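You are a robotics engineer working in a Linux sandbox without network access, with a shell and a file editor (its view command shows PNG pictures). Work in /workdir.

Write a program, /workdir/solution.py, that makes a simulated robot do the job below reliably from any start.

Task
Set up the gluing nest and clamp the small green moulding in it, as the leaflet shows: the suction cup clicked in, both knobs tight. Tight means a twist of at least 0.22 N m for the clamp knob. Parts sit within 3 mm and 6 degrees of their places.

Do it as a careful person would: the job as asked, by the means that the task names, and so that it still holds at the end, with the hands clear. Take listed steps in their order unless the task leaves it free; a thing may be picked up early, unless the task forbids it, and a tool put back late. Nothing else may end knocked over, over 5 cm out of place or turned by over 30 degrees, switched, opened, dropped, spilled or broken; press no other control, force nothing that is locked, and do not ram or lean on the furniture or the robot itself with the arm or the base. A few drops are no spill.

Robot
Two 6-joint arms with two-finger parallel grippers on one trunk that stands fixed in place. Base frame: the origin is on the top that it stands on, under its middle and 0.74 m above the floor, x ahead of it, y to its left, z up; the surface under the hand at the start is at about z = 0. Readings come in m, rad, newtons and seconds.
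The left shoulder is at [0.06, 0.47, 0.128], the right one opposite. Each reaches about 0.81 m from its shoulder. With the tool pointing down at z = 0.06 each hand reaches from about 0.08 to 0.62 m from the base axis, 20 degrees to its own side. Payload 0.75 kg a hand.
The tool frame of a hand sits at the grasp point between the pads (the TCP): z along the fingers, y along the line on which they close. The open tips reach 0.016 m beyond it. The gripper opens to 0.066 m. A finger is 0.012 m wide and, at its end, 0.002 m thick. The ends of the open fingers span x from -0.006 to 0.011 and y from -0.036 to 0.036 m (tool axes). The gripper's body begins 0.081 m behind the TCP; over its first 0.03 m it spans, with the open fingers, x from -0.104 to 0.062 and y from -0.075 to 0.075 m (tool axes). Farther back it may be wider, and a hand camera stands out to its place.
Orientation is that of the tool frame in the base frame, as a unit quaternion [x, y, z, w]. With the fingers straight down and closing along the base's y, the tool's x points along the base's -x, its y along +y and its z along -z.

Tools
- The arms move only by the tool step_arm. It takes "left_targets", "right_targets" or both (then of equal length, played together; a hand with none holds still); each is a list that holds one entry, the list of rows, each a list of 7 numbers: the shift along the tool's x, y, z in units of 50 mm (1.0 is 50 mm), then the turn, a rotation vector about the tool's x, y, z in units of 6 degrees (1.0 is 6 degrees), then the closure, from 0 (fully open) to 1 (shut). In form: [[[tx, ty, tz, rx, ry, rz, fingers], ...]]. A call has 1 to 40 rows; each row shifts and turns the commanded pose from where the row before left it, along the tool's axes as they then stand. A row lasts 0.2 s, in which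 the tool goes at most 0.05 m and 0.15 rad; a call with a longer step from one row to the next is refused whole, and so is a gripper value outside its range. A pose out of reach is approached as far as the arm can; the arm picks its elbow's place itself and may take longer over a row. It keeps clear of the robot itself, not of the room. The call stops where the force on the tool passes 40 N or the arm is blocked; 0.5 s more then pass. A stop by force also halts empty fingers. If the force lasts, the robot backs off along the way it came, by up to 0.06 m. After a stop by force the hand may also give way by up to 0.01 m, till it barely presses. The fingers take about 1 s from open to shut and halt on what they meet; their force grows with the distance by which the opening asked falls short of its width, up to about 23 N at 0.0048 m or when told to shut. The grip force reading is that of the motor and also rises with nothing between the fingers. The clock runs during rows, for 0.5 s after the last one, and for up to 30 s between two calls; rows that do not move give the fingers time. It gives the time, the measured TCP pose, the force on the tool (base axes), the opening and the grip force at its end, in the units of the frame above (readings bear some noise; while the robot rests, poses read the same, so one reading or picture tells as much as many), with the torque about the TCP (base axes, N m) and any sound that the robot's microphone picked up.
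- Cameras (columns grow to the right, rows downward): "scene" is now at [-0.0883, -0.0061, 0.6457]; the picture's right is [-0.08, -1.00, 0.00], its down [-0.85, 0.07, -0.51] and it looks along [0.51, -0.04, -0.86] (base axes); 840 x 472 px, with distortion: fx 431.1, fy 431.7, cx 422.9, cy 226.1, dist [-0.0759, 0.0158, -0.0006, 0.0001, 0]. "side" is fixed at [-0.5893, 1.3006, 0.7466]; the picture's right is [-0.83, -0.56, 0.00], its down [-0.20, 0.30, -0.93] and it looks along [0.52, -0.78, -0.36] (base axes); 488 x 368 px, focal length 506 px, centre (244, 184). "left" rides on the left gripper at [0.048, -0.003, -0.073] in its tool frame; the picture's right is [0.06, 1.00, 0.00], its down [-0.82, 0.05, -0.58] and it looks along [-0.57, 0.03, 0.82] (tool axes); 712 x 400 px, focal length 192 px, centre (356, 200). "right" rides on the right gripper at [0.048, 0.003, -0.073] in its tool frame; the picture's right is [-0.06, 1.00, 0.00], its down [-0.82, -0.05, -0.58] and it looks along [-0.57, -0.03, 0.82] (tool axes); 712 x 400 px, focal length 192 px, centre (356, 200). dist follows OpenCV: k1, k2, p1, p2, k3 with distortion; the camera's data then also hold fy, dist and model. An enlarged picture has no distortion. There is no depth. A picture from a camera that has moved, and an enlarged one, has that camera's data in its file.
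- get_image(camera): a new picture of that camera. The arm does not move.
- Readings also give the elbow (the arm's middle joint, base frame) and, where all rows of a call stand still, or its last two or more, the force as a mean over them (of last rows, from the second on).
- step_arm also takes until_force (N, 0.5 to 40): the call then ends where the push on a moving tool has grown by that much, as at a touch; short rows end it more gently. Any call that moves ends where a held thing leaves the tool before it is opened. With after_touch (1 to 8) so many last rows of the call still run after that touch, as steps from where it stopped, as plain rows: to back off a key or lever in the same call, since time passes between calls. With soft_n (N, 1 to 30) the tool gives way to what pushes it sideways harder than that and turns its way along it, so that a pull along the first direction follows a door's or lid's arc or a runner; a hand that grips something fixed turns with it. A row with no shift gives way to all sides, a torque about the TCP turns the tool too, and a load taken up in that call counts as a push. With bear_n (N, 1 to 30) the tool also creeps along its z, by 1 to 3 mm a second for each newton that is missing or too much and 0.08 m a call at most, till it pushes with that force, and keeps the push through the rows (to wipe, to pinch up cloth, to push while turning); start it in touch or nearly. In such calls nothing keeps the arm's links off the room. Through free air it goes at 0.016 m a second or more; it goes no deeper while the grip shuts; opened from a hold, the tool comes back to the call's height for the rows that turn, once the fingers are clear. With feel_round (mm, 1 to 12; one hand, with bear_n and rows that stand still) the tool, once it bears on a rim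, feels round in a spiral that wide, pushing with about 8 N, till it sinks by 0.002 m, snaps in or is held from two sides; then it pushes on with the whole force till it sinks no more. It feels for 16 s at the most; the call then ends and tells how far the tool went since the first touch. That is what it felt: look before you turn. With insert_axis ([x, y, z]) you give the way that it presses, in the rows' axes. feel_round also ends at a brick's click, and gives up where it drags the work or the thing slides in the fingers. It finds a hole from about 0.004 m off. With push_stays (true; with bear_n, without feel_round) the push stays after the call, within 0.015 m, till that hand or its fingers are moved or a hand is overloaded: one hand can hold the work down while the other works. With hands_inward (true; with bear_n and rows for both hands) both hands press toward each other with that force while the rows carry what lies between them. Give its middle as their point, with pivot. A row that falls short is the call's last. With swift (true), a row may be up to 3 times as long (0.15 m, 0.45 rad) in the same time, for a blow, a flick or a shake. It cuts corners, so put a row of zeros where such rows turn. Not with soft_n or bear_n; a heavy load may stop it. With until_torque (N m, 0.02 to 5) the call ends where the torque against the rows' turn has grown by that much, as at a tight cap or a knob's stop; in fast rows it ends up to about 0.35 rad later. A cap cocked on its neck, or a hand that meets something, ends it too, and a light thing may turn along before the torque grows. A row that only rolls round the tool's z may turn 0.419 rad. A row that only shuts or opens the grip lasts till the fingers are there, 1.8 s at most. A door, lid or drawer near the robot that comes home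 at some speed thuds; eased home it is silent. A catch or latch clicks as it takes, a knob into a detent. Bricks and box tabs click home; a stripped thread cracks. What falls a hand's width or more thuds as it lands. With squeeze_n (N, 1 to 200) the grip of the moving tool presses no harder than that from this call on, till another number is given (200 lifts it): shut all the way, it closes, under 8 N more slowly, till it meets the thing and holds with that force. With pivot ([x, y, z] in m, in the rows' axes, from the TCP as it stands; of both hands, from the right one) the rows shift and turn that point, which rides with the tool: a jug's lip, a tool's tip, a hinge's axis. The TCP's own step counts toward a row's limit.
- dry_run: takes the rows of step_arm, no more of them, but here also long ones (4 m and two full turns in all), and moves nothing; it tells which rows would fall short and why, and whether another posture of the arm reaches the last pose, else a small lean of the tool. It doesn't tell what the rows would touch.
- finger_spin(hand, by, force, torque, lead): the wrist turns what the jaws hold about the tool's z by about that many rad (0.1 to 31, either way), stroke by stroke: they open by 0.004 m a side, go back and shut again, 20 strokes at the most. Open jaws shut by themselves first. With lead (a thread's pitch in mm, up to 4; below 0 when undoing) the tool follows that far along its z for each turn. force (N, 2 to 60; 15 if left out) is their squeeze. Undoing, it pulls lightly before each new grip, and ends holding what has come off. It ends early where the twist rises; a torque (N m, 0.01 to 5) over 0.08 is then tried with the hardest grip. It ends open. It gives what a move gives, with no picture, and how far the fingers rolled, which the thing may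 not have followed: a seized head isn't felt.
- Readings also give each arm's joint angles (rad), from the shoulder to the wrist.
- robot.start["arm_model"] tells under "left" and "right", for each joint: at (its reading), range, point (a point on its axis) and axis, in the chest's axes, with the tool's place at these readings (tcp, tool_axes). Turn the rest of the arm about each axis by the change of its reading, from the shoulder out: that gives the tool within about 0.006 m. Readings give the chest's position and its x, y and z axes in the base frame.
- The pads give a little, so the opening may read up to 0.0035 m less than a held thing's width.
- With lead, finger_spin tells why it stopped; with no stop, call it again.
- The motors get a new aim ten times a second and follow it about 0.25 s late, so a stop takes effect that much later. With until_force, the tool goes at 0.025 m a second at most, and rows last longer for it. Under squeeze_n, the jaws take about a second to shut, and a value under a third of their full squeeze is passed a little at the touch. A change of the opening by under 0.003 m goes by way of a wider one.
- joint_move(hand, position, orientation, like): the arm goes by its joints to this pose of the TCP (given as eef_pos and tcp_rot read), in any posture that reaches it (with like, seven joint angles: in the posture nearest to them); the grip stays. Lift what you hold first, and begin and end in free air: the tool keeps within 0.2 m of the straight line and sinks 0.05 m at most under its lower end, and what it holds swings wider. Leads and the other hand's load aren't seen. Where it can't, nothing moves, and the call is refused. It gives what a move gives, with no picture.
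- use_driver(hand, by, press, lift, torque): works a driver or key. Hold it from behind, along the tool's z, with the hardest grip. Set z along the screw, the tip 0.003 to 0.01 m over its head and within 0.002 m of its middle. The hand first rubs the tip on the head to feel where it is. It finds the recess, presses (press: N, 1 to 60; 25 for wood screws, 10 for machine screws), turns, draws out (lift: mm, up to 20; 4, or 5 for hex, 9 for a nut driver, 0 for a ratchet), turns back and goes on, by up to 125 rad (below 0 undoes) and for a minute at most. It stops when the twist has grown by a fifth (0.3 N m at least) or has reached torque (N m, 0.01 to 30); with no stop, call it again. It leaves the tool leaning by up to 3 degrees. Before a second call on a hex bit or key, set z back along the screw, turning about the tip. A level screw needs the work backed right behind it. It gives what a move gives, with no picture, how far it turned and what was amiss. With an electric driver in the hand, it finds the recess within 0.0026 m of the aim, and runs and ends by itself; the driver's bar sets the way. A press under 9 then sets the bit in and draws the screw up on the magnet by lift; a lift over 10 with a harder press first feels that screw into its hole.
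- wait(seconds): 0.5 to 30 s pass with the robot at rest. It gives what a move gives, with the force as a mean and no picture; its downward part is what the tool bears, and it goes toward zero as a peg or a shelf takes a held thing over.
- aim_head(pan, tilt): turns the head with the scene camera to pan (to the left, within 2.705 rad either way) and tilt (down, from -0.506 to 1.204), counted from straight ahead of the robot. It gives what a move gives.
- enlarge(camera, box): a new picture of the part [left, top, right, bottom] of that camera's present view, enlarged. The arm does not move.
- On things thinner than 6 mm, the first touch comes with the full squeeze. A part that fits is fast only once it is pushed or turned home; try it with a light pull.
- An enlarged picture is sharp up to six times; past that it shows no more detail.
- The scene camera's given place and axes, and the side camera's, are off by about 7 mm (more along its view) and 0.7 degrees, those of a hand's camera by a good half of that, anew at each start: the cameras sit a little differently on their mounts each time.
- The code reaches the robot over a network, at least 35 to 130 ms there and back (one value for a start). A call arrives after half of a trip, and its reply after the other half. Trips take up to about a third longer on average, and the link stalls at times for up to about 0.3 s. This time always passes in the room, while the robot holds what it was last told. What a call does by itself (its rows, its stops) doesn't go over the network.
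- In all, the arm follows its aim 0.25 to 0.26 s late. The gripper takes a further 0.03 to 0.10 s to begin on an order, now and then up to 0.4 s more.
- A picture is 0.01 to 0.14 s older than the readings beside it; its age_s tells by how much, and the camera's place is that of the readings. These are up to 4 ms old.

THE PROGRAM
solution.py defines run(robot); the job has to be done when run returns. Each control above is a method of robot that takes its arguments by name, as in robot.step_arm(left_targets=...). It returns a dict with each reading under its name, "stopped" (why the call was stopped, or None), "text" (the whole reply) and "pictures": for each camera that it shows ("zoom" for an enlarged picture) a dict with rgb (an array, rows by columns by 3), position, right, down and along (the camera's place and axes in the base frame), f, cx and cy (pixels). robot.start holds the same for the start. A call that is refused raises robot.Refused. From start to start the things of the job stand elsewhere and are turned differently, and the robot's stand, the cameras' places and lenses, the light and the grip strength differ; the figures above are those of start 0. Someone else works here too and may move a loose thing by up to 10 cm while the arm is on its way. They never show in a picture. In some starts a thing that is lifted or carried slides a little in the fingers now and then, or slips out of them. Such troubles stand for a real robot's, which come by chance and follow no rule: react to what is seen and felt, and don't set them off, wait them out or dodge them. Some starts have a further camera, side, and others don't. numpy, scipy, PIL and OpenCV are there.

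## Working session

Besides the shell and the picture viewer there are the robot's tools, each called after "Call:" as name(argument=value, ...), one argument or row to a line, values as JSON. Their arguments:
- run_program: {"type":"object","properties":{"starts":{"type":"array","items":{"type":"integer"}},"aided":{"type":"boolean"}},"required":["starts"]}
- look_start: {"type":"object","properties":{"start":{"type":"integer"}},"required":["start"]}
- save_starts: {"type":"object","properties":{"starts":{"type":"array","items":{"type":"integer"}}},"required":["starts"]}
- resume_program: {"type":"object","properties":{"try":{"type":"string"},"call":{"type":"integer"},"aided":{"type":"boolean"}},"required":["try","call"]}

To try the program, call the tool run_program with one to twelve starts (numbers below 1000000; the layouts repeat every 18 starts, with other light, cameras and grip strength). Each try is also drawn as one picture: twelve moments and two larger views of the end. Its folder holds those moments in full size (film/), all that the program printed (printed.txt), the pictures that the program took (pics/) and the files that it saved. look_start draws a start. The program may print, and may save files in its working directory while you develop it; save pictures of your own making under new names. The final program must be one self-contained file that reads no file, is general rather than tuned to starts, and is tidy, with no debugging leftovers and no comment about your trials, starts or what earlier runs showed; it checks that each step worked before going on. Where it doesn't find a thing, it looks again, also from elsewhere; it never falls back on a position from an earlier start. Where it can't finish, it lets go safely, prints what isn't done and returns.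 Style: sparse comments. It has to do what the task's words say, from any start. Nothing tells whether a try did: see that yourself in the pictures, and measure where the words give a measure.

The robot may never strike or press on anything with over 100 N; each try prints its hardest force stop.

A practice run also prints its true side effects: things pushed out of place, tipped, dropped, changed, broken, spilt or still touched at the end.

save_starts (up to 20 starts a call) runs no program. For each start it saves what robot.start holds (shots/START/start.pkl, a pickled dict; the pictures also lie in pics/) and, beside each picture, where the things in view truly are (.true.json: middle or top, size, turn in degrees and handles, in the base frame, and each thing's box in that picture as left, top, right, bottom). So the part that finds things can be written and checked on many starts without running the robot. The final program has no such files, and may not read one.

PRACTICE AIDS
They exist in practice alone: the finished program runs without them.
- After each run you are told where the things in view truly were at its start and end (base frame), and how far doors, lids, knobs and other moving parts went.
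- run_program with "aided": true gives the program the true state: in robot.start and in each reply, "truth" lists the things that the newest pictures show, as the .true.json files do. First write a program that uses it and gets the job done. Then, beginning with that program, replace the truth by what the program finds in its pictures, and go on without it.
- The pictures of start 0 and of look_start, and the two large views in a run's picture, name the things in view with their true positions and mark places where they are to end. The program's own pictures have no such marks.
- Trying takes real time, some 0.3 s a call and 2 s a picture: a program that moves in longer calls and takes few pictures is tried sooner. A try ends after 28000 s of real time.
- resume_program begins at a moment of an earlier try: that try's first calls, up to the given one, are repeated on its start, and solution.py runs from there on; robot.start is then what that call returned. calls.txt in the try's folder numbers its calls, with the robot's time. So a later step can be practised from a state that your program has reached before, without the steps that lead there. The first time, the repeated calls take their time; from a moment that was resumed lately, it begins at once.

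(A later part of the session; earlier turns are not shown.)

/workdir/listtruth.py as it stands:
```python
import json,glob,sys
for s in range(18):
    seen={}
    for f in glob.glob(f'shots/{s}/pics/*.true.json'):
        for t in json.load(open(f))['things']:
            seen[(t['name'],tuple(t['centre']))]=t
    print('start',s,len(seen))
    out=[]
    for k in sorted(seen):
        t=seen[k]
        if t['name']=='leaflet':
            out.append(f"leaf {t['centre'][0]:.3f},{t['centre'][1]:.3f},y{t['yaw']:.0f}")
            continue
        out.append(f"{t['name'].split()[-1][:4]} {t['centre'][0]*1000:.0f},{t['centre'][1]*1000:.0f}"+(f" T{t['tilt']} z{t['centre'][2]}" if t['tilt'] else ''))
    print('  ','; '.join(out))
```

Call:
run_program(
  starts=[3],
  aided=true,
)

```text
start 3: the program ran to its end; ended at 6 s after 28 calls; force stops 0; side effects: none; picture: runs/003_start3/film.png
truly, at the start (base frame, m): nest pin middle [0.366, -0.105, 0.028], turned -39.0 degrees; nest pin middle [0.374, 0.012, 0.028], turned -136.0 degrees; nest pin middle [0.282, 0.131, 0.01], turned -96.0 degrees; small green moulding middle [0.137, 0.227, 0.011], turned 158.0 degrees; rest block middle [0.112, -0.323, 0.016], turned -144.0 degrees; brass spacer middle [0.562, -0.308, 0.018], turned 53.0 degrees; clamp strap middle [0.256, -0.488, 0.006], turned -124.0 degrees; clamp washer middle [0.378, -0.245, 0.027], turned -90.0 degrees; rest block middle [0.223, -0.267, 0.016], turned -144.0 degrees; brass spacer middle [0.061, -0.312, 0.018], turned 88.0 degrees; clamp strap middle [0.439, -0.406, 0.006], turned 166.0 degrees; clamp washer middle [0.378, -0.295, 0.027], turned -90.0 degrees; suction cup middle [0.219, 0.102, 0.01], turned -12.0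 degrees; clamp knob middle [0.202, -0.344, 0.012], turned -98.0 degrees; clamp knob middle [0.373, -0.18, 0.012], turned -179.0 degrees; leaflet middle [0.525, -0.05, 0.133], turned -88.0 degrees
truly, at the end (base frame, m): nest pin middle [0.366, -0.105, 0.028], turned -39.0 degrees; nest pin middle [0.374, 0.012, 0.028], turned -136.0 degrees; nest pin middle [0.282, 0.131, 0.01], turned -96.0 degrees; small green moulding middle [0.137, 0.227, 0.011], turned 158.0 degrees; rest block middle [0.112, -0.323, 0.016], turned -144.0 degrees; brass spacer middle [0.562, -0.308, 0.018], turned 53.0 degrees; clamp strap middle [0.256, -0.488, 0.006], turned -124.0 degrees; clamp washer middle [0.378, -0.245, 0.027], turned -90.0 degrees; rest block middle [0.223, -0.267, 0.016], turned -144.0 degrees; brass spacer middle [0.061, -0.312, 0.018], turned 88.0 degrees; clamp strap middle [0.439, -0.406, 0.006], turned 166.0 degrees; clamp washer middle [0.378, -0.295, 0.027], turned -90.0 degrees; suction cup middle [0.219, 0.102, 0.01], turned -12.0 degrees; clamp knob middle [0.202, -0.344, 0.012], turned -98.0 degrees; clamp knob middle [0.373, -0.18, 0.012], turned -179.0 degrees
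width: 0.0659
right_gripper_force: 0.0
right_joint angles: [-0.648, -0.386, 0.0, 1.805, -0.002, 1.742, -0.653]
right_elbow: [0.0139, -0.4349, 0.4279]
left joints allow a turn about the tool's z of: [2.269, -3.665]
right joints allow a turn about the tool's z of: [3.665, -2.269]
chest position: [0.0001, 0.0001, 0.128]
chest axes: [[1.0, 0.0, 0.0], [0.0, 1.0, 0.0], [0.0, 0.0, 1.0]]
head pan, tilt: [-0.159, 0.963]
dict_keys(['stopped', 'text', 'clock', 'left_eef_pos', 'left_tcp_rot', 'left_contact_force', 'left_ft_torque', 'left_width', 'left_gripper_force', 'left_joint angles', 'left_elbow', 'right_eef_pos', 'right_tcp_rot', 'right_contact_force', 'right_ft_torque', 'right_width', 'right_gripper_force', 'right_joint angles', 'right_elbow', "left joints allow a turn about the tool's z of", "right joints allow a turn about the tool's z of", 'chest position', 'chest axes', 'head pan, tilt', 'truth', 'pictures']) dict_keys([])
clock: 3.4
left_eef_pos: [0.3151, 0.7084, 0.2703]
left_tcp_rot: [0.0, 1.0, -0.004, -0.002]
left_contact_force: [-2.4, -2.7, -2.5]
left_ft_torque: [0.1, -0.08, 0.05]
left_width: 0.0659
left_gripper_force: 0.1
left_joint angles: [-0.754, -0.019, 0.0, 1.454, 0.003, 1.717, -0.754]
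left_elbow: [0.0988, 0.5069, 0.429]
right_eef_pos: [0.2473, -0.6143, 0.2747]
right_tcp_rot: [0.0, 1.0, 0.004, -0.006]
right_contact_force: [-1.7, 0.7, -1.3]
right_ft_torque: [0.02, 0.05, -0.03]
right_width: 0.0659
right_gripper_force: 0.1
right_joint angles: [-0.654, -0.384, 0.0, 1.799, -0.002, 1.742, -0.656]
right_elbow: [0.0149, -0.4352, 0.4291]
chest position: [0.0001, 0.0001, 0.128]
chest axes: [[1.0, 0.0, 0.0], [0.0, 1.0, 0.0], [0.0, 0.0, 1.0]]
head pan, tilt: [0.0, 0.702]
taken
[338.59464393 158.43859186] [554.99043867 320.8166882 ]
2.58 times; it has an f, cx and cy of its own (475, 840, 3)
(475, 840, 3) None
(475, 840, 3) None
(475, 840, 3) None
(475, 840, 3) None
(475, 840, 3) None
(475, 840, 3) None
nest pin (475, 840, 3) 3917.9
nest pin (475, 840, 3) 3925.0
nest pin (475, 840, 3) 3925.0
small green moulding (475, 840, 3) 1917.1
rest block (475, 840, 3) 3767.2
brass spacer (475, 840, 3) 3773.8
clamp strap (475, 840, 3) 3793.7
clamp washer (475, 840, 3) 3875.6
rest block (475, 840, 3) 3875.6
brass spacer (475, 840, 3) 3708.8
clamp strap (475, 840, 3) 3793.7
clamp washer (475, 840, 3) 3854.8
suction cup (475, 840, 3) 3925.0
clamp knob (475, 840, 3) 3834.3
clamp knob (475, 840, 3) 3896.6
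plate (475, 840, 3) 1086.6
2.62 times; it has an f, cx and cy of its own
```

```bash
cd /workdir; ls runs/003_start3 runs/003_start3/pics runs/003_start3/film; head -c 3000 runs/003_start3/printed.txt; cat runs/003_start3/calls.txt | head; python3 -c "
import cv2, numpy as np, glob
fs=sorted(glob.glob('runs/003_start3/pics/*zoom*.png'))
ims=[cv2.imread(f) for f in fs]
m=np.hstack([np.vstack(ims[1:4]),np.vstack(ims[4:7])])
cv2.imwrite('pics/leaf.png',m)
p=[i[:,183:658] for i in ims[7:23]]
m=np.vstack([np.hstack(p[j:j+4]) for j in (0,4,8,12)])
cv2.imwrite('pics/parts.png',cv2.resize(m,None,fx=0.8,fy=0.8,interpolation=cv2.INTER_AREA))
"
```

```text
runs/003_start3:
calls.txt
film
film.png
pics
printed.txt
solution.py

runs/003_start3/film:
00_0s.png
01_0s.png
02_3s.png
03_3s.png
04_3s.png
05_3s.png
06_5s.png
07_5s.png
08_5s.png
09_5s.png
10_6s.png
11_6s.png

runs/003_start3/pics:
000_left.json
000_left.png
000_right.json
000_right.png
000_scene.json
000_scene.png
000_side.json
000_side.png
003_scene.json
003_scene.png
004_zoom.json
004_zoom.png
005_zoom.json
005_zoom.png
006_zoom.json
006_zoom.png
007_zoom.json
007_zoom.png
008_zoom.json
008_zoom.png
009_zoom.json
009_zoom.png
010_zoom.json
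010_zoom.png
012_scene.json
012_scene.png
013_zoom.json
013_zoom.png
014_zoom.json
014_zoom.png
015_zoom.json
015_zoom.png
016_zoom.json
016_zoom.png
017_zoom.json
017_zoom.png
018_zoom.json
018_zoom.png
019_zoom.json
019_zoom.png
020_zoom.json
020_zoom.png
021_zoom.json
021_zoom.png
022_zoom.json
022_zoom.png
023_zoom.json
023_zoom.png
024_zoom.json
024_zoom.png
025_zoom.json
025_zoom.png
026_zoom.json
026_zoom.png
027_zoom.json
027_zoom.png
028_zoom.json
028_zoom.png
['Refused', '_answer', '_n', 'start']
[{"name": "nest pin", "centre": [0.366, -0.105, 0.028], "size": [0.024, 0.024, 0.057], "yaw": -39.0, "tilt": 0, "foot_top_z": [0.0, 0.057]}, {"name": "nest pin", "centre": [0.374, 0.012, 0.028], "size": [0.024, 0.024, 0.057], "yaw": -136.0, "tilt": 0, "foot_top_z": [0.0, 0.057]}, {"name": "nest pin", "centre": [0.282, 0.131, 0.01], "size": [0.024, 0.024, 0.057], "yaw": -96.0, "tilt": 99, "foot_top_z": [-0.011, 0.031]}, {"name": "small green moulding", "centre": [0.137, 0.227, 0.011], "size": [0.12, 0.14, 0.021], "yaw": 158.0, "tilt": 0, "foot_top_z": [0.0, 0.021]}, {"name": "rest block", "centre": [0.112, -0.323, 0.016], "size": [0.016, 0.04, 0.032], "yaw": -144.0, "tilt": 0, "foot_top_z": [0.0, 0.032]}, {"name": "brass spacer", "centre": [0.562, -0.308, 0.018], "size": [0.02, 0.02, 0.035], "yaw": 53.0, "tilt": 0, "foot_top_z": [0.0, 0.035]}, {"name": "clamp strap", "centre": [0.256, -0.488, 0.006], "size": [0.077, 0.022, 0.012], "yaw": -124.0, "tilt": 0, "foot_top_z": [0.0, 0.012]}, {"name": "clamp washer", "centre": [0.378, -0.245, 0.027], "size": [0.024, 0.024, 0.005], "yaw": -90.0, "tilt": 0, "foot_top_z": [0.024, 0.029]}, {"name": "rest block", "centre": [0.223, -0.267, 0.016], "size": [0.016, 0.04, 0.032], "yaw": -144.0, "tilt": 0, "foot_top_z": [0.0, 0.032]}, {"name":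 "brass spacer", "centre": [0.061, -0.312, 0.018], "size": [0.02, 0.02, 0.035], "yaw": 88.0, "tilt": 0, "foot_top_z": [0.0, 0.035]}, {"name": "clamp strap", "centre": [0.439, -0.406, 0.006], "size": [0.077, 0.022, 0.012], "yaw": 166.0, "tilt": 0, "foot_top_z": [0.0, 0.012]}, {"name": "clamp washer", "centre": [0.378, -0.295, 0.027], "size": [0.024, 0.024, 0.005], "yaw": -90.0, "tilt": 0, "foot_top_z": [0.024, 0.029]}, {"name": "suction cup", "centre": [0.219, 0.102, 0.01], "size": [0.028, 0.028, 0.043], "yaw": -12.0, "tilt": 81, "foot_top_z": [-0.009, 0.03]}, {"name": "clamp knob", "centre": [0.202, -0.344, 0.012], "size": [0.036, 0.036, 0.023], "yaw": -98.0, "tilt": 0, "foot_top_z": [0.0, 0.023]}, {"name": "clamp knob", "centre": [0.373, -0.18, 0.012], "size": [0.036, 0.036, 0.023], "yaw": -179.0, "tilt": 0, "foot_top_z": [0.0, 0.023]}, {"name": "leaflet", "centre": [0.525, -0.05, 0.133], "size": [0.42, 0.193, 0.265], "yaw": -88.0, "tilt": 0, "foot_top_z": [0.0, 0.265]}]
clock: 2.2
left_eef_pos: [0.3154, 0.7069, 0.27]
left_tcp_rot: [0.0, 1.0, -0.004, -0.002]
left_contact_force: [-2.5, -2.8, -3.0]
left_ft_torque: [0.06, -0.1, 0.02]
left_width: 0.0659
left_gripper_force: 0.1
left_joint angles: [-0.749, -0.021, 0.0, 1.457, 0.003, 1.716, -0.75]
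left_elbow: [0.099, 0.506, 0.429]
right_eef_pos: [0.2474, -0.612, 0.2742]
right_tcp_rot: [-0.002, 1.0, 0.005, -0.007]
right_contact_force: [-2.1, 1.2, -2.6]
right_ft_torque: [0.03, 0.08, -0.06]
right_width: 0.0659
right_gripper_force: 0.0
right_joint angles: [-0.648, -0.386, 0.0, 1.805, -0.002, 1.742, -0.653]
right_elbow: [0.0139, -0.4349, 0.4279]
left joints allow a turn about the tool's z of: [2.269,1 2.2 s step_arm
2 3.4 s aim_head
3 3.5 s get_image
4 3.5 s enlarge
5 3.6 s enlarge
6 3.6 s enlarge
7 3.7 s enlarge
8 3.8 s enlarge
9 3.8 s enlarge
10 3.9 s enlarge
```

View /workdir/pics/leaf.png

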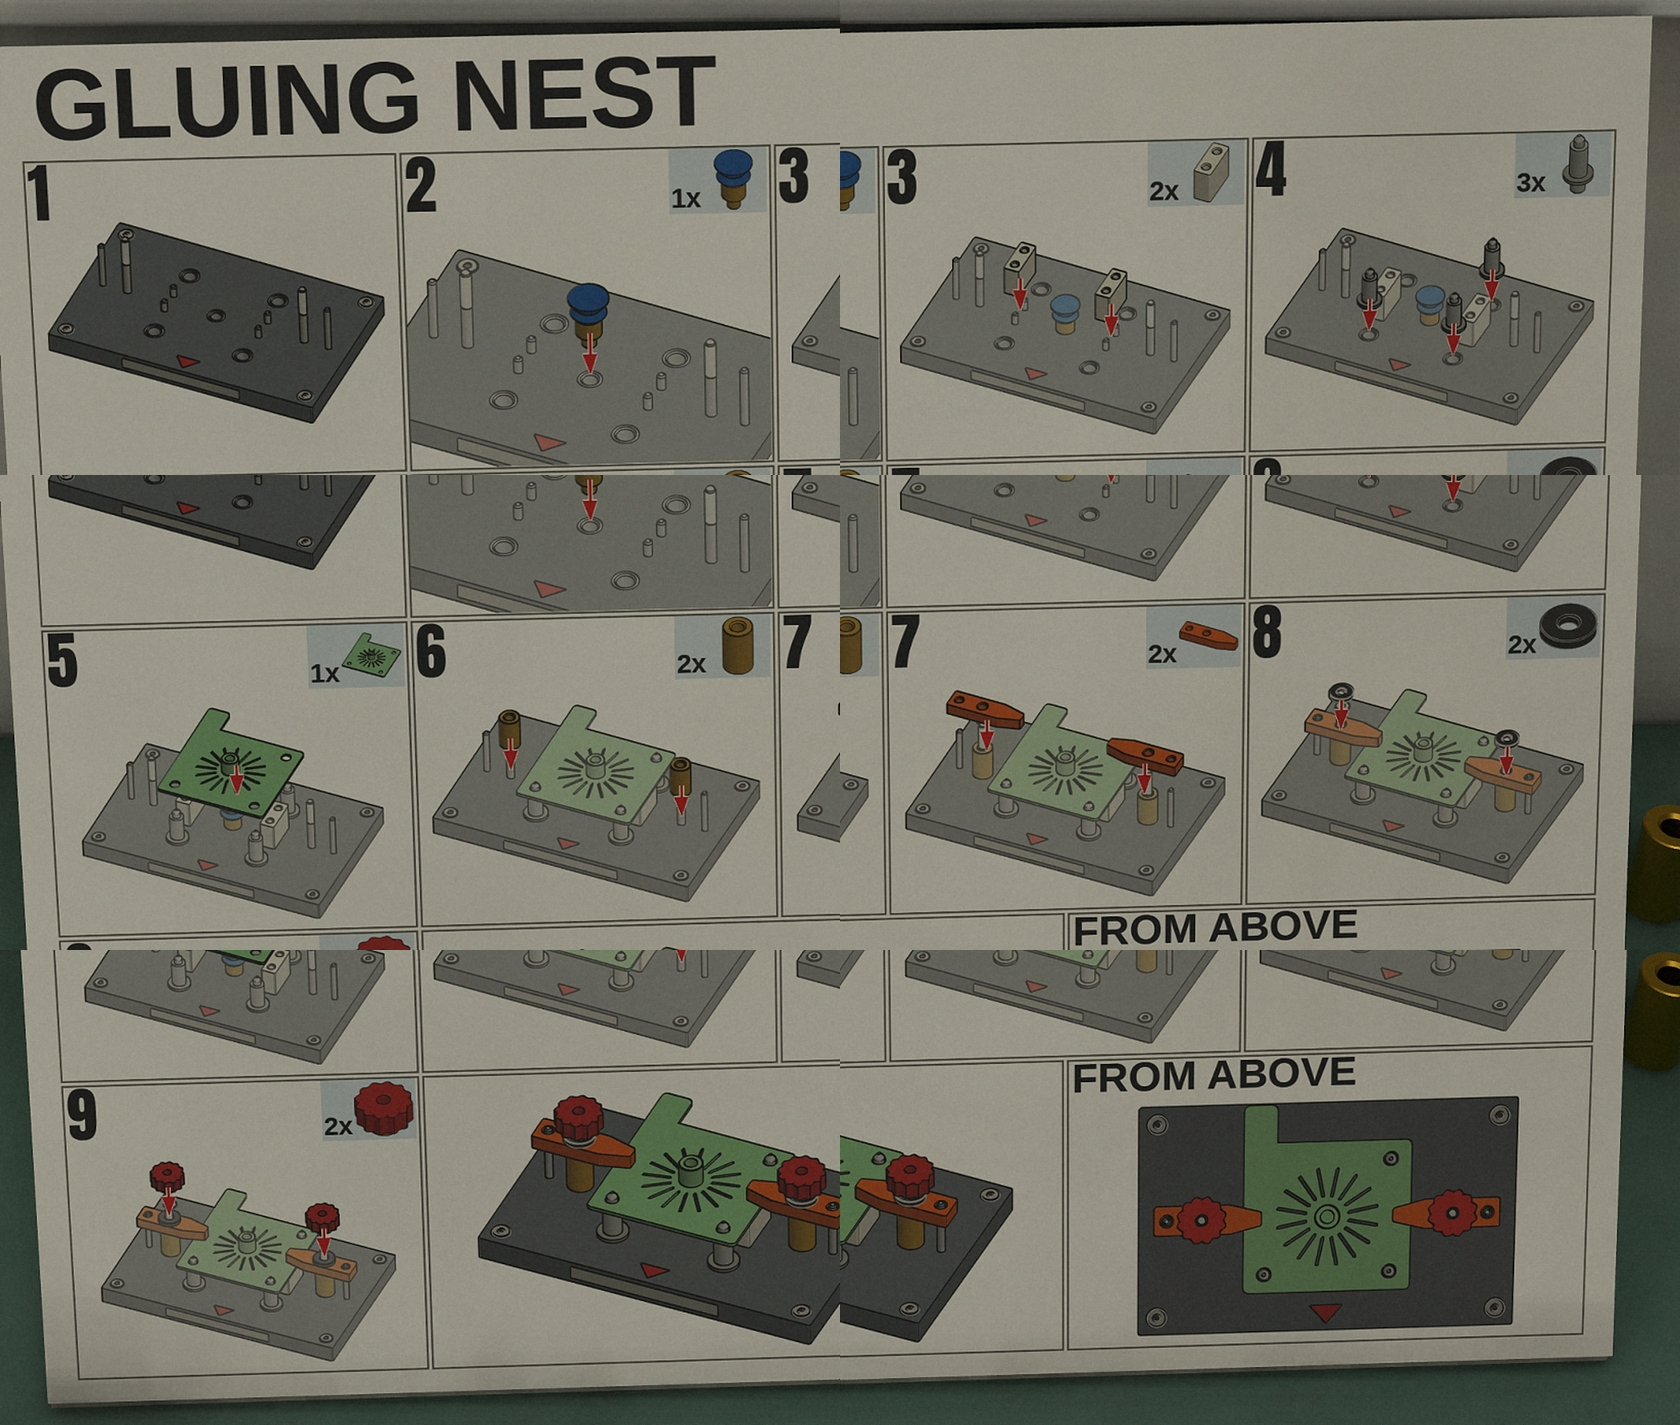

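View /workdir/pics/parts.png

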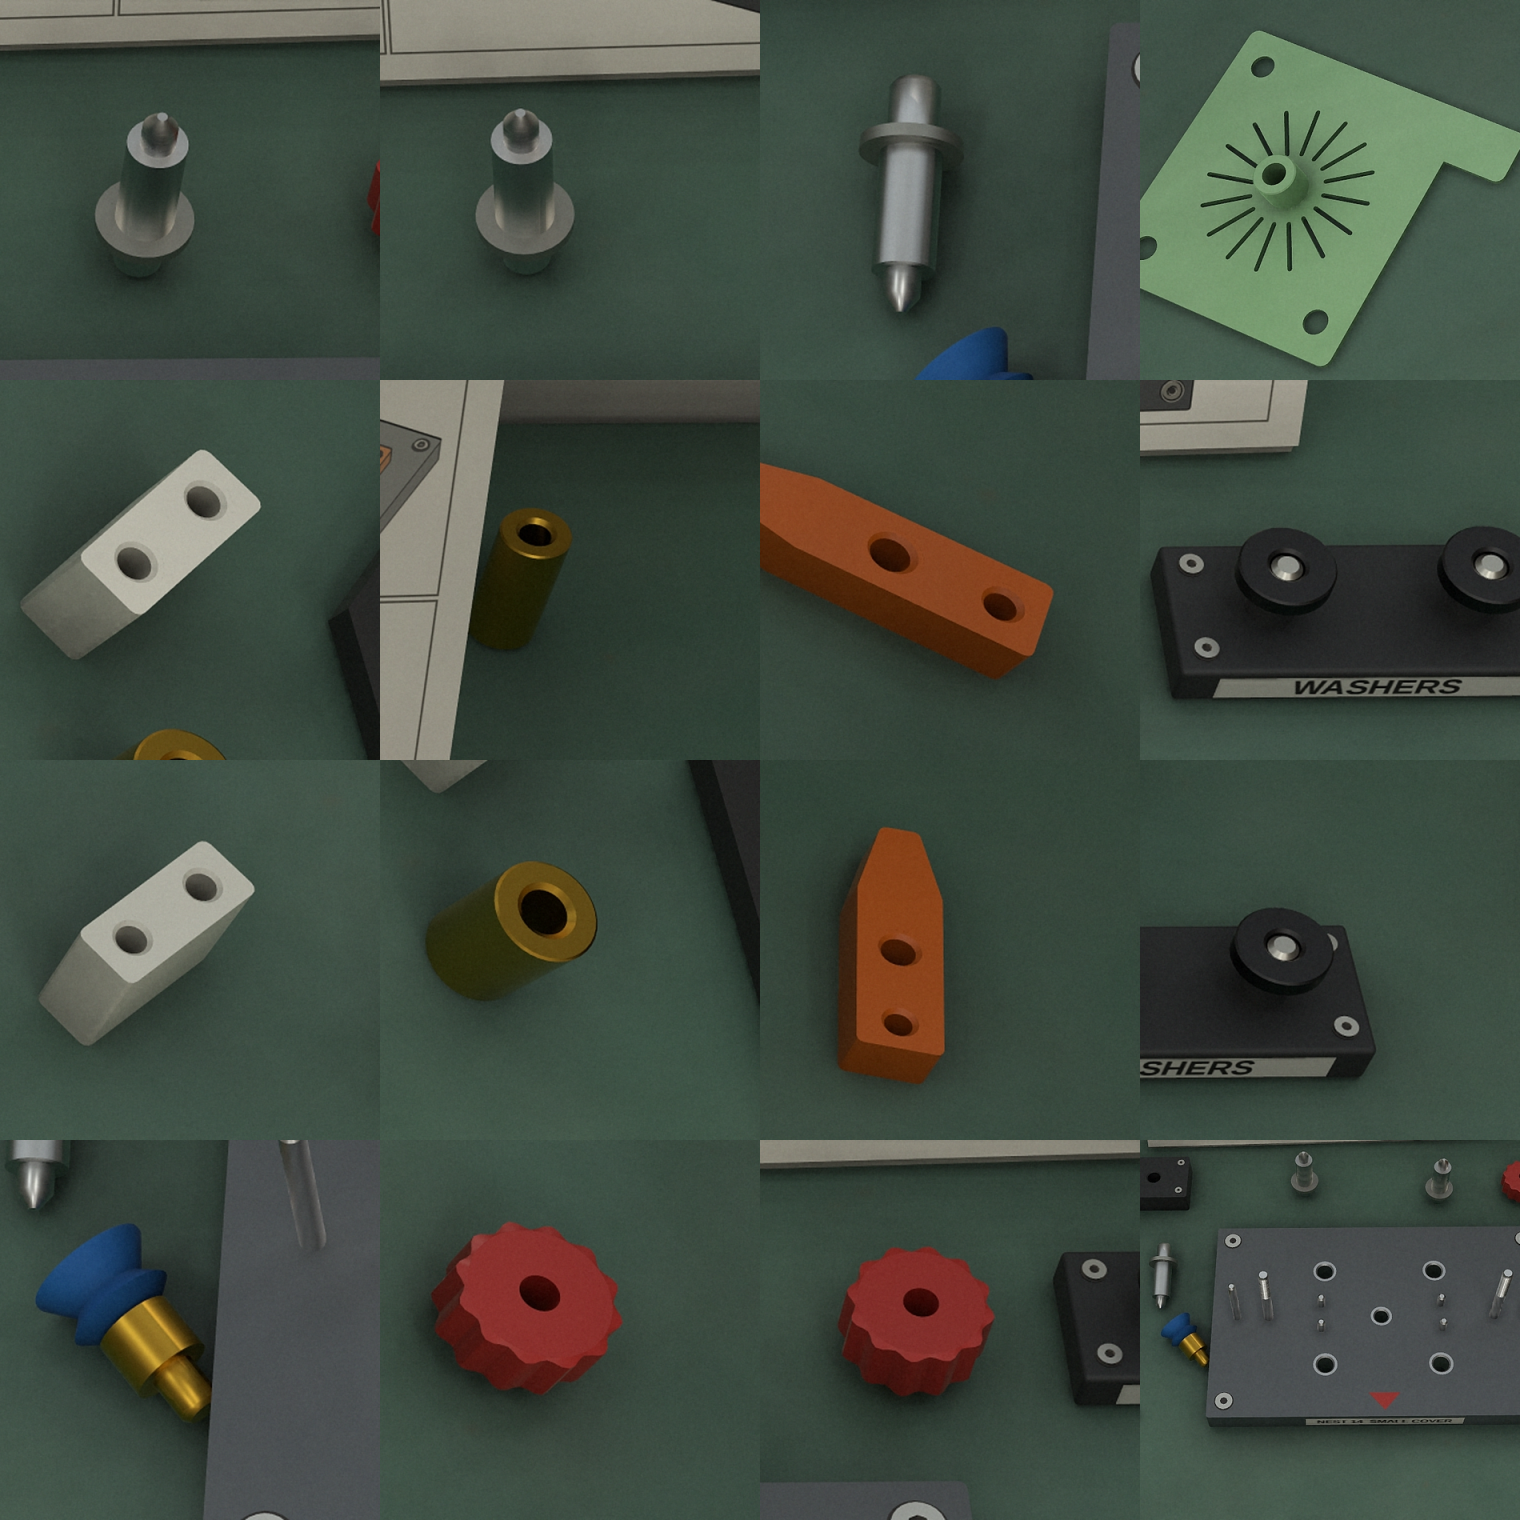

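View /workdir/runs/003_start3/film.png

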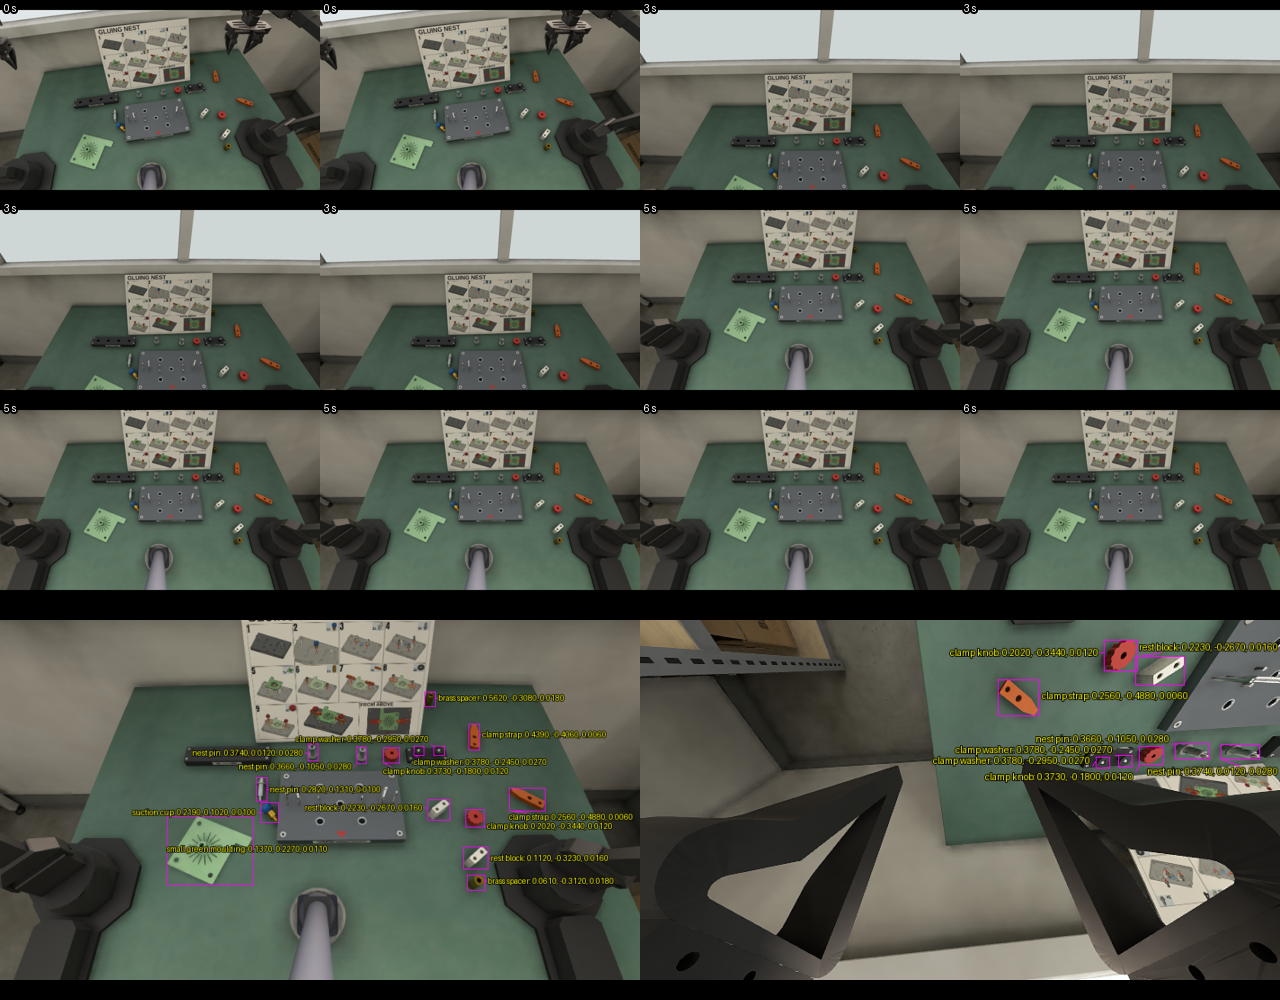

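```bash
mkdir -p /workdir/dev && cd /workdir
cat > dev/base0.py <<'E'
import numpy as np, cv2, json, pickle, time
from scipy.spatial.transform import Rotation as Rot
np.set_printoptions(precision=4, suppress=True, linewidth=160)
LOG = []
def pose(r, h):
    T = np.eye(4); T[:3, :3] = Rot.from_quat(r[h + '_tcp_rot']).as_matrix(); T[:3, 3] = r[h + '_eef_pos']; return T
def down(p, yaw=0.0, tilt=0.0):
    T = np.eye(4); T[:3, :3] = Rot.from_euler('z', yaw).as_matrix() @ np.diag([-1., 1, -1]) @ Rot.from_euler('y', tilt).as_matrix(); T[:3, 3] = p; return T
def rows_to(A, B, g, dl=0.04, da=0.13, n=None):
    rv = Rot.from_matrix(A[:3, :3].T @ B[:3, :3]).as_rotvec(); d = B[:3, 3] - A[:3, 3]
    n = n or max(1, int(np.ceil(max(np.linalg.norm(d) / dl, np.linalg.norm(rv) / da))))
    out = []
    for i in range(n):
        R = A[:3, :3] @ Rot.from_rotvec(rv * i / n).as_matrix()
        out.append([*map(float, R.T @ d / n / 0.05), *map(float, rv / n / np.radians(6)), float(g)])
    return out
class Bot:
    def __init__(s, robot):
        s.robot = robot; s.r = robot.start; s.cmd = {h: pose(s.r, h) for h in ('left', 'right')}; s.g = dict(left=0., right=0.); s.n = 0
    def call(s, name, **kw):
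        r = getattr(s.robot, name)(**kw); s.n += 1
        if 'clock' in r: s.r = r
        LOG.append(dict(n=s.n, name=name, kw=kw, cmd={h: s.cmd[h].copy() for h in s.cmd}, r={k: v for k, v in r.items() if k != 'pictures'}, read={k: v for k, v in s.r.items() if k != 'pictures'}))
        return r
    def go(s, h, T, g=None, still=0, dl=0.04, da=0.13, n=None, **kw):
        if g is not None: s.g[h] = g
        rows = rows_to(s.cmd[h], T, s.g[h], dl, da, n) + [[0.] * 6 + [s.g[h]]] * still
        s.cmd[h] = T.copy()
        while rows:
            r = s.call('step_arm', **{h + '_targets': [rows[:40]]}, **kw); rows = rows[40:]
        return r
    def err(s, h):
        P = pose(s.r, h)
        return np.r_[(P[:3, 3] - s.cmd[h][:3, 3]) * 1000, np.degrees(Rot.from_matrix(P[:3, :3] @ s.cmd[h][:3, :3].T).as_rotvec())].round(2)
    def dump(s): pickle.dump(LOG, open('log.pkl', 'wb'))
def proj(p, X):
    d = np.array(X) - p['position']
    return np.array([p['cx'] + p['f'] * d @ p['right'] / (d @ p['along']), p['cy'] + p['f'] * d @ p['down'] / (d @ p['along'])])
E
cat > dev/e1.py <<'E'
def run(robot):
    b = Bot(robot)
    t0 = time.time()
    b.go('left', down([0.3, 0.45, 0.25])); b.go('right', down([0.3, -0.45, 0.25]))
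    print(b.err('left'), b.err('right'))
    b.call('aim_head', pan=0.0, tilt=1.05)
    p = b.call('get_image', camera='scene')['pictures']['scene']
    w = [t['centre'] for t in robot.start['truth'] if 'washer' in t['name']]
    c = np.mean(w, 0) + [-0.153, 0.22, 0]; c[2] = 0.02
    def zoom(X, hw):
        q = proj(p, X); hh = hw * 472 / 840
        return b.call('enlarge', camera='scene', box=[int(q[0] - hw), int(q[1] - hh), int(q[0] + hw), int(q[1] + hh)])
    zoom(c, 110); zoom(c + [0, 0.07, 0.01], 70); zoom(c + [0, -0.07, 0.01], 70); zoom(c + [0.13, 0.27, 0], 80); zoom(np.mean(w, 0), 60)
    print('t', time.time() - t0)
    for h, sg in (('left', 1), ('right', -1)):
        for d, yaw in (([0, 0.1 * sg, 0.16], 0), ([0, 0.05 * sg, 0.12], 0), ([0, 0.05 * sg, 0.12], -sg * 1.0), ([0, 0.05 * sg, 0.12], sg * 1.0), ([0, 0.05 * sg, 0.12], -sg * 2.0), ([0.03, 0.0 * sg, 0.09], 0), ([-0.04, 0.03 * sg, 0.09], 0)):
            b.go(h, down(c + d, yaw), still=2)
            print(h, d, yaw, b.err(h), b.r[h + '_contact_force'], b.r[h + '_joint angles'], b.r['stopped'])
            b.call('get_image', camera=h)
            b.call('enlarge', camera=h, box=[178, 0, 534, 200])
        T = b.cmd[h].copy()
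        for ax in range(3):
            for st in [1, 1, 1, 1, 1, 1, -1, -1, -1, -1, -1, -1, -1, -1, -1, -1, 1, 1, 1, 1]:
                T[ax, 3] += st * 0.001
                b.go(h, T, still=1)
                print(h, ax, st, b.err(h), np.array(b.r[h + '_eef_pos']) * 1000, b.r[h + '_contact_force'])
        for i in range(3):
            b.call('wait', seconds=1); print(b.err(h))
        b.go(h, down([0.3, 0.45 * sg, 0.25]))
    print('t', time.time() - t0)
    b.dump()
E
cat dev/base0.py dev/e1.py > solution.py
```

```text
(no output)
```

Call:
run_program(
  starts=[0,3],
  aided=true,
)

```text
start 0: the program ran to its end; ended at 180 s after 179 calls; force stops 0; side effects: none; picture: runs/004_start0/film.png
truly, at the start (base frame, m): nest pin middle [0.626, 0.258, 0.028], turned 131.0 degrees; nest pin middle [0.497, 0.311, 0.028], turned -48.0 degrees; nest pin middle [0.337, 0.169, 0.028], turned 140.0 degrees; small green moulding middle [0.302, 0.339, 0.011], turned -105.0 degrees; rest block middle [0.406, -0.097, 0.016], turned -31.0 degrees; brass spacer middle [0.096, -0.073, 0.018], turned 148.0 degrees; clamp strap middle [0.624, -0.392, 0.006], turned -112.0 degrees; clamp washer middle [0.428, -0.195, 0.027], turned -90.0 degrees; rest block middle [0.442, -0.444, 0.016], turned 127.0 degrees; brass spacer middle [0.195, -0.338, 0.018], turned 94.0 degrees; clamp strap middle [0.351, -0.239, 0.006], turned -57.0 degrees; clamp washer middle [0.428, -0.245, 0.027], turned -90.0 degrees; suction cup middle [0.217, 0.211, 0.022], turned -57.0 degrees; clamp knob middle [0.462, -0.312, 0.012], turned -94.0 degrees; clamp knob middle [0.294, -0.546, 0.012], turned -99.0 degrees; leaflet middle [0.573, 0.013, 0.133], turned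 -90.0 degrees
truly, at the end (base frame, m): nest pin middle [0.626, 0.258, 0.028], turned 131.0 degrees; nest pin middle [0.497, 0.311, 0.028], turned -48.0 degrees; nest pin middle [0.337, 0.169, 0.028], turned 140.0 degrees; small green moulding middle [0.302, 0.339, 0.011], turned -105.0 degrees; rest block middle [0.406, -0.097, 0.016], turned -31.0 degrees; brass spacer middle [0.096, -0.073, 0.018], turned 148.0 degrees; clamp strap middle [0.624, -0.392, 0.006], turned -112.0 degrees; clamp washer middle [0.428, -0.195, 0.027], turned -90.0 degrees; rest block middle [0.442, -0.444, 0.016], turned 127.0 degrees; brass spacer middle [0.195, -0.338, 0.018], turned 94.0 degrees; clamp strap middle [0.351, -0.239, 0.006], turned -57.0 degrees; clamp washer middle [0.428, -0.245, 0.027], turned -90.0 degrees; suction cup middle [0.217, 0.211, 0.022], turned -57.0 degrees; clamp knob middle [0.462, -0.312, 0.012], turned -94.0 degrees; clamp knob middle [0.294, -0.546, 0.012], turned -99.0 degrees
-0.    0.2  -9.9  -1.38 -0.11  0.  ] [235.  -31.8 100.1] [1.7, 4.9, 0.8]
right 1 -1 [-0.    1.   -9.9  -1.38 -0.11  0.  ] [235.  -32.  100.1] [1.6, 4.4, 0.5]
right 1 -1 [ -0.6    0.1  -12.5   -1.83   0.11   0.  ] [234.4 -33.9  97.5] [3.5, 6.4, 0.3]
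right 1 1 [ -0.6   -1.   -12.4   -1.72   0.11   0.  ] [234.4 -34.   97.6] [0.0, 1.9, -1.4]
right 1 1 [ -0.6   -1.9  -12.1   -1.72   0.11   0.  ] [234.4 -33.9  97.9] [1.2, 2.3, -1.3]
right 1 1 [ -0.4   -2.8  -11.5   -1.72   0.     0.  ] [234.6 -33.8  98.5] [0.3, 1.3, -1.4]
right 1 1 [ -0.4   -3.2  -11.    -1.6    0.     0.11] [234.6 -33.2  99. ] [-0.5, -1.3, -2.3]
right 2 1 [  0.3   -2.3  -10.5   -1.38  -0.11   0.11] [235.3 -32.3 100.5] [-1.3, -2.2, -2.0]
right 2 1 [  0.3   -2.1  -11.1   -1.26  -0.11   0.11] [235.3 -32.1 100.9] [1.0, -0.2, -1.1]
right 2 1 [ -0.    -2.6  -11.7   -1.38  -0.11   0.11] [235.  -32.6 101.3] [-0.4, -0.6, -1.5]
right 2 1 [ -0.    -2.1  -11.7   -1.38  -0.11   0.11] [235.  -32.1 102.3] [-0.7, -0.9, -1.8]
right 2 1 [  0.1   -2.   -11.5   -1.38  -0.11   0.11] [235.1 -32.  103.5] [-1.1, -0.6, -1.8]
right 2 1 [  0.4   -1.6  -10.8   -1.26  -0.11   0.11] [235.4 -31.6 105.2] [-0.8, -2.4, -1.7]
right 2 -1 [ 0.4  -1.5  -9.4  -1.26 -0.11  0.11] [235.4 -31.5 105.6] [0.4, -0.1, -2.2]
right 2 -1 [ 0.4  -1.3  -8.2  -1.26 -0.11  0.11] [235.4 -31.3 105.8] [0.6, 1.1, -0.2]
right 2 -1 [ 0.5  -1.1  -7.1  -1.26 -0.23  0.11] [235.5 -31.1 105.9] [0.3, 1.5, -0.6]
right 2 -1 [ 0.6  -0.9  -6.1  -1.15 -0.23  0.11] [235.6 -30.9 105.9] [0.2, 2.3, -0.4]
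right 2 -1 [ 0.6  -0.3  -5.   -0.92 -0.34  0.11] [235.6 -30.3 106. ] [0.8, 3.4, 0.2]
right 2 -1 [ 0.6  -0.4  -4.1  -0.92 -0.34  0.11] [235.6 -30.4 105.9] [1.4, 2.9, 0.5]
right 2 -1 [ 0.9   0.2  -3.2  -0.69 -0.34  0.11] [235.9 -29.8 105.8] [1.5, 3.1, 0.6]
right 2 -1 [ 0.8   0.1  -2.3  -0.69 -0.34  0.11] [235.8 -29.9 105.7] [0.4, 3.5, 1.2]
right 2 -1 [ 1.    0.2  -2.2  -0.57 -0.34  0.11] [236.  -29.8 104.8] [1.1, 1.9, 0.7]
right 2 -1 [ 1.2   0.6  -1.5  -0.46 -0.34  0.11] [236.2 -29.4 104.5] [0.8, 2.2, 1.5]
right 2 1 [ 1.1   0.5  -2.8  -0.46 -0.34  0.11] [236.1 -29.5 104.2] [0.7, 3.5, 0.7]
right 2 1 [ 1.1   0.5  -3.8  -0.57 -0.34  0.11] [236.1 -29.5 104.2] [0.3, -0.2, 0.0]
right 2 1 [ 1.    0.4  -4.8  -0.57 -0.34  0.11] [236.  -29.6 104.2] [0.7, 2.0, -0.1]
right 2 1 [ 0.9   0.1  -5.7  -0.69 -0.34  0.11] [235.9 -29.9 104.3] [0.8, 1.4, -1.0]
[ 0.8   0.   -5.6  -0.69 -0.34  0.11]
[ 0.5  -0.1  -5.5  -0.69 -0.34  0.11]
[ 0.5  -0.1  -5.3  -0.69 -0.34  0.11]
t 231.9504189491272

start 3: the program ran to its end; ended at 180 s after 179 calls; force stops 0; side effects: none; picture: runs/004_start3/film.png
truly, at the start (base frame, m): nest pin middle [0.366, -0.105, 0.028], turned -39.0 degrees; nest pin middle [0.374, 0.012, 0.028], turned -136.0 degrees; nest pin middle [0.282, 0.131, 0.01], turned -96.0 degrees; small green moulding middle [0.137, 0.227, 0.011], turned 158.0 degrees; rest block middle [0.112, -0.323, 0.016], turned -144.0 degrees; brass spacer middle [0.562, -0.308, 0.018], turned 53.0 degrees; clamp strap middle [0.256, -0.488, 0.006], turned -124.0 degrees; clamp washer middle [0.378, -0.245, 0.027], turned -90.0 degrees; rest block middle [0.223, -0.267, 0.016], turned -144.0 degrees; brass spacer middle [0.061, -0.312, 0.018], turned 88.0 degrees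; clamp strap middle [0.439, -0.406, 0.006], turned 166.0 degrees; clamp washer middle [0.378, -0.295, 0.027], turned -90.0 degrees; suction cup middle [0.219, 0.102, 0.01], turned -12.0 degrees; clamp knob middle [0.202, -0.344, 0.012], turned -98.0 degrees; clamp knob middle [0.373, -0.18, 0.012], turned -179.0 degrees; leaflet middle [0.525, -0.05, 0.133], turned -88.0 degrees
truly, at the end (base frame, m): nest pin middle [0.366, -0.105, 0.028], turned -39.0 degrees; nest pin middle [0.374, 0.012, 0.028], turned -136.0 degrees; nest pin middle [0.282, 0.131, 0.01], turned -96.0 degrees; small green moulding middle [0.137, 0.227, 0.011], turned 158.0 degrees; rest block middle [0.112, -0.323, 0.016], turned -144.0 degrees; brass spacer middle [0.562, -0.308, 0.018], turned 53.0 degrees; clamp strap middle [0.256, -0.488, 0.006], turned -124.0 degrees; clamp washer middle [0.378, -0.245, 0.027], turned -90.0 degrees; rest block middle [0.223, -0.267, 0.016], turned -144.0 degrees; brass spacer middle [0.061, -0.312, 0.018], turned 88.0 degrees; clamp strap middle [0.439, -0.406, 0.006], turned 166.0 degrees; clamp washer middle [0.378, -0.295, 0.027], turned -90.0 degrees; suction cup middle [0.219, 0.102, 0.01], turned -12.0 degrees; clamp knob middle [0.202, -0.344, 0.012], turned -98.0 degrees; clamp knob middle [0.373, -0.18, 0.012], turned -179.0 degrees
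 -0.23   0.  ] [185.6 -81.1 100. ] [1.2, 4.8, 0.3]
right 1 -1 [  0.3    1.   -10.8   -1.72  -0.11   0.  ] [185.3 -82.   99.2] [1.2, 4.5, -0.1]
right 1 -1 [  0.9    1.   -11.4   -1.83  -0.11   0.  ] [185.9 -83.   98.6] [0.2, 4.0, 0.4]
right 1 1 [  0.9   -0.2  -11.3   -1.83  -0.11   0.  ] [185.9 -83.2  98.7] [0.6, 3.1, 0.3]
right 1 1 [  0.9   -1.2  -11.2   -1.83  -0.11   0.  ] [185.9 -83.2  98.8] [0.8, 1.8, -1.3]
right 1 1 [  1.    -2.1  -11.    -1.72  -0.11   0.  ] [186.  -83.1  99. ] [0.3, 0.4, -1.8]
right 1 1 [  1.    -2.9  -10.5   -1.72  -0.11   0.  ] [186.  -82.9  99.5] [-0.8, -1.4, -2.2]
right 2 1 [  1.1   -2.6  -11.1   -1.6   -0.23   0.  ] [186.1 -82.6  99.9] [-0.7, 0.0, -2.5]
right 2 1 [  1.2   -3.3  -11.8   -1.83  -0.11   0.  ] [186.2 -83.3 100.2] [-0.2, -2.1, -2.3]
right 2 1 [  1.2   -2.9  -12.    -1.72  -0.11   0.  ] [186.2 -82.9 101. ] [-0.5, -2.8, -1.8]
right 2 1 [  0.9   -3.   -12.2   -1.83  -0.11   0.  ] [185.9 -83.  101.8] [-1.2, -1.6, -2.8]
right 2 1 [  1.1   -2.7  -12.3   -1.83  -0.11   0.  ] [186.1 -82.7 102.7] [-0.4, -1.7, -1.7]
right 2 1 [  1.1   -2.7  -13.    -1.83  -0.11   0.  ] [186.1 -82.7 103. ] [-1.6, -1.0, -1.6]
right 2 -1 [  1.1   -2.5  -11.6   -1.83  -0.11   0.  ] [186.1 -82.5 103.4] [-1.0, -0.2, -1.2]
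right 2 -1 [  1.1   -2.4  -10.3   -1.72  -0.11   0.  ] [186.1 -82.4 103.7] [0.6, 0.9, -1.1]
right 2 -1 [ 1.1  -2.   -9.2  -1.6  -0.11  0.  ] [186.1 -82.  103.8] [0.0, 0.9, -1.2]
right 2 -1 [ 1.6  -1.3  -8.   -1.38 -0.23  0.  ] [186.6 -81.3 104. ] [-0.6, 2.5, 0.1]
right 2 -1 [ 1.7  -1.   -7.   -1.26 -0.34  0.  ] [186.7 -81.  104. ] [1.0, 1.3, -0.5]
right 2 -1 [ 1.9  -0.6  -5.9  -1.15 -0.34  0.  ] [186.9 -80.6 104.1] [0.2, 2.4, -0.5]
right 2 -1 [ 2.   -0.2  -5.   -1.03 -0.46  0.  ] [187.  -80.2 104. ] [1.0, 2.7, 0.7]
right 2 -1 [ 2.    0.3  -4.2  -0.92 -0.46  0.11] [187.  -79.7 103.8] [-0.2, 2.2, 0.6]
right 2 -1 [ 2.1   0.7  -3.9  -0.69 -0.46  0.11] [187.1 -79.3 103.1] [1.4, 2.7, 1.8]
right 2 -1 [ 2.1   0.8  -3.1  -0.69 -0.46  0.11] [187.1 -79.2 102.9] [1.2, 2.0, -0.6]
right 2 1 [ 2.    0.4  -4.4  -0.69 -0.46  0.11] [187.  -79.6 102.6] [1.5, 2.2, 1.4]
right 2 1 [ 1.8   0.1  -5.7  -0.8  -0.46  0.11] [186.8 -79.9 102.3] [0.0, 0.7, 0.5]
right 2 1 [ 1.8  -0.5  -6.4  -1.03 -0.46  0.11] [186.8 -80.5 102.6] [0.0, 0.1, 0.0]
right 2 1 [ 1.6  -1.   -7.4  -1.15 -0.34  0.11] [186.6 -81.  102.6] [0.0, 1.0, -1.4]
[ 1.6  -0.9  -7.3  -1.15 -0.34  0.11]
[ 1.5  -1.   -7.2  -1.15 -0.34  0.11]
[ 1.5  -1.   -7.1  -1.15 -0.34  0.11]
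t 236.87072920799255
```

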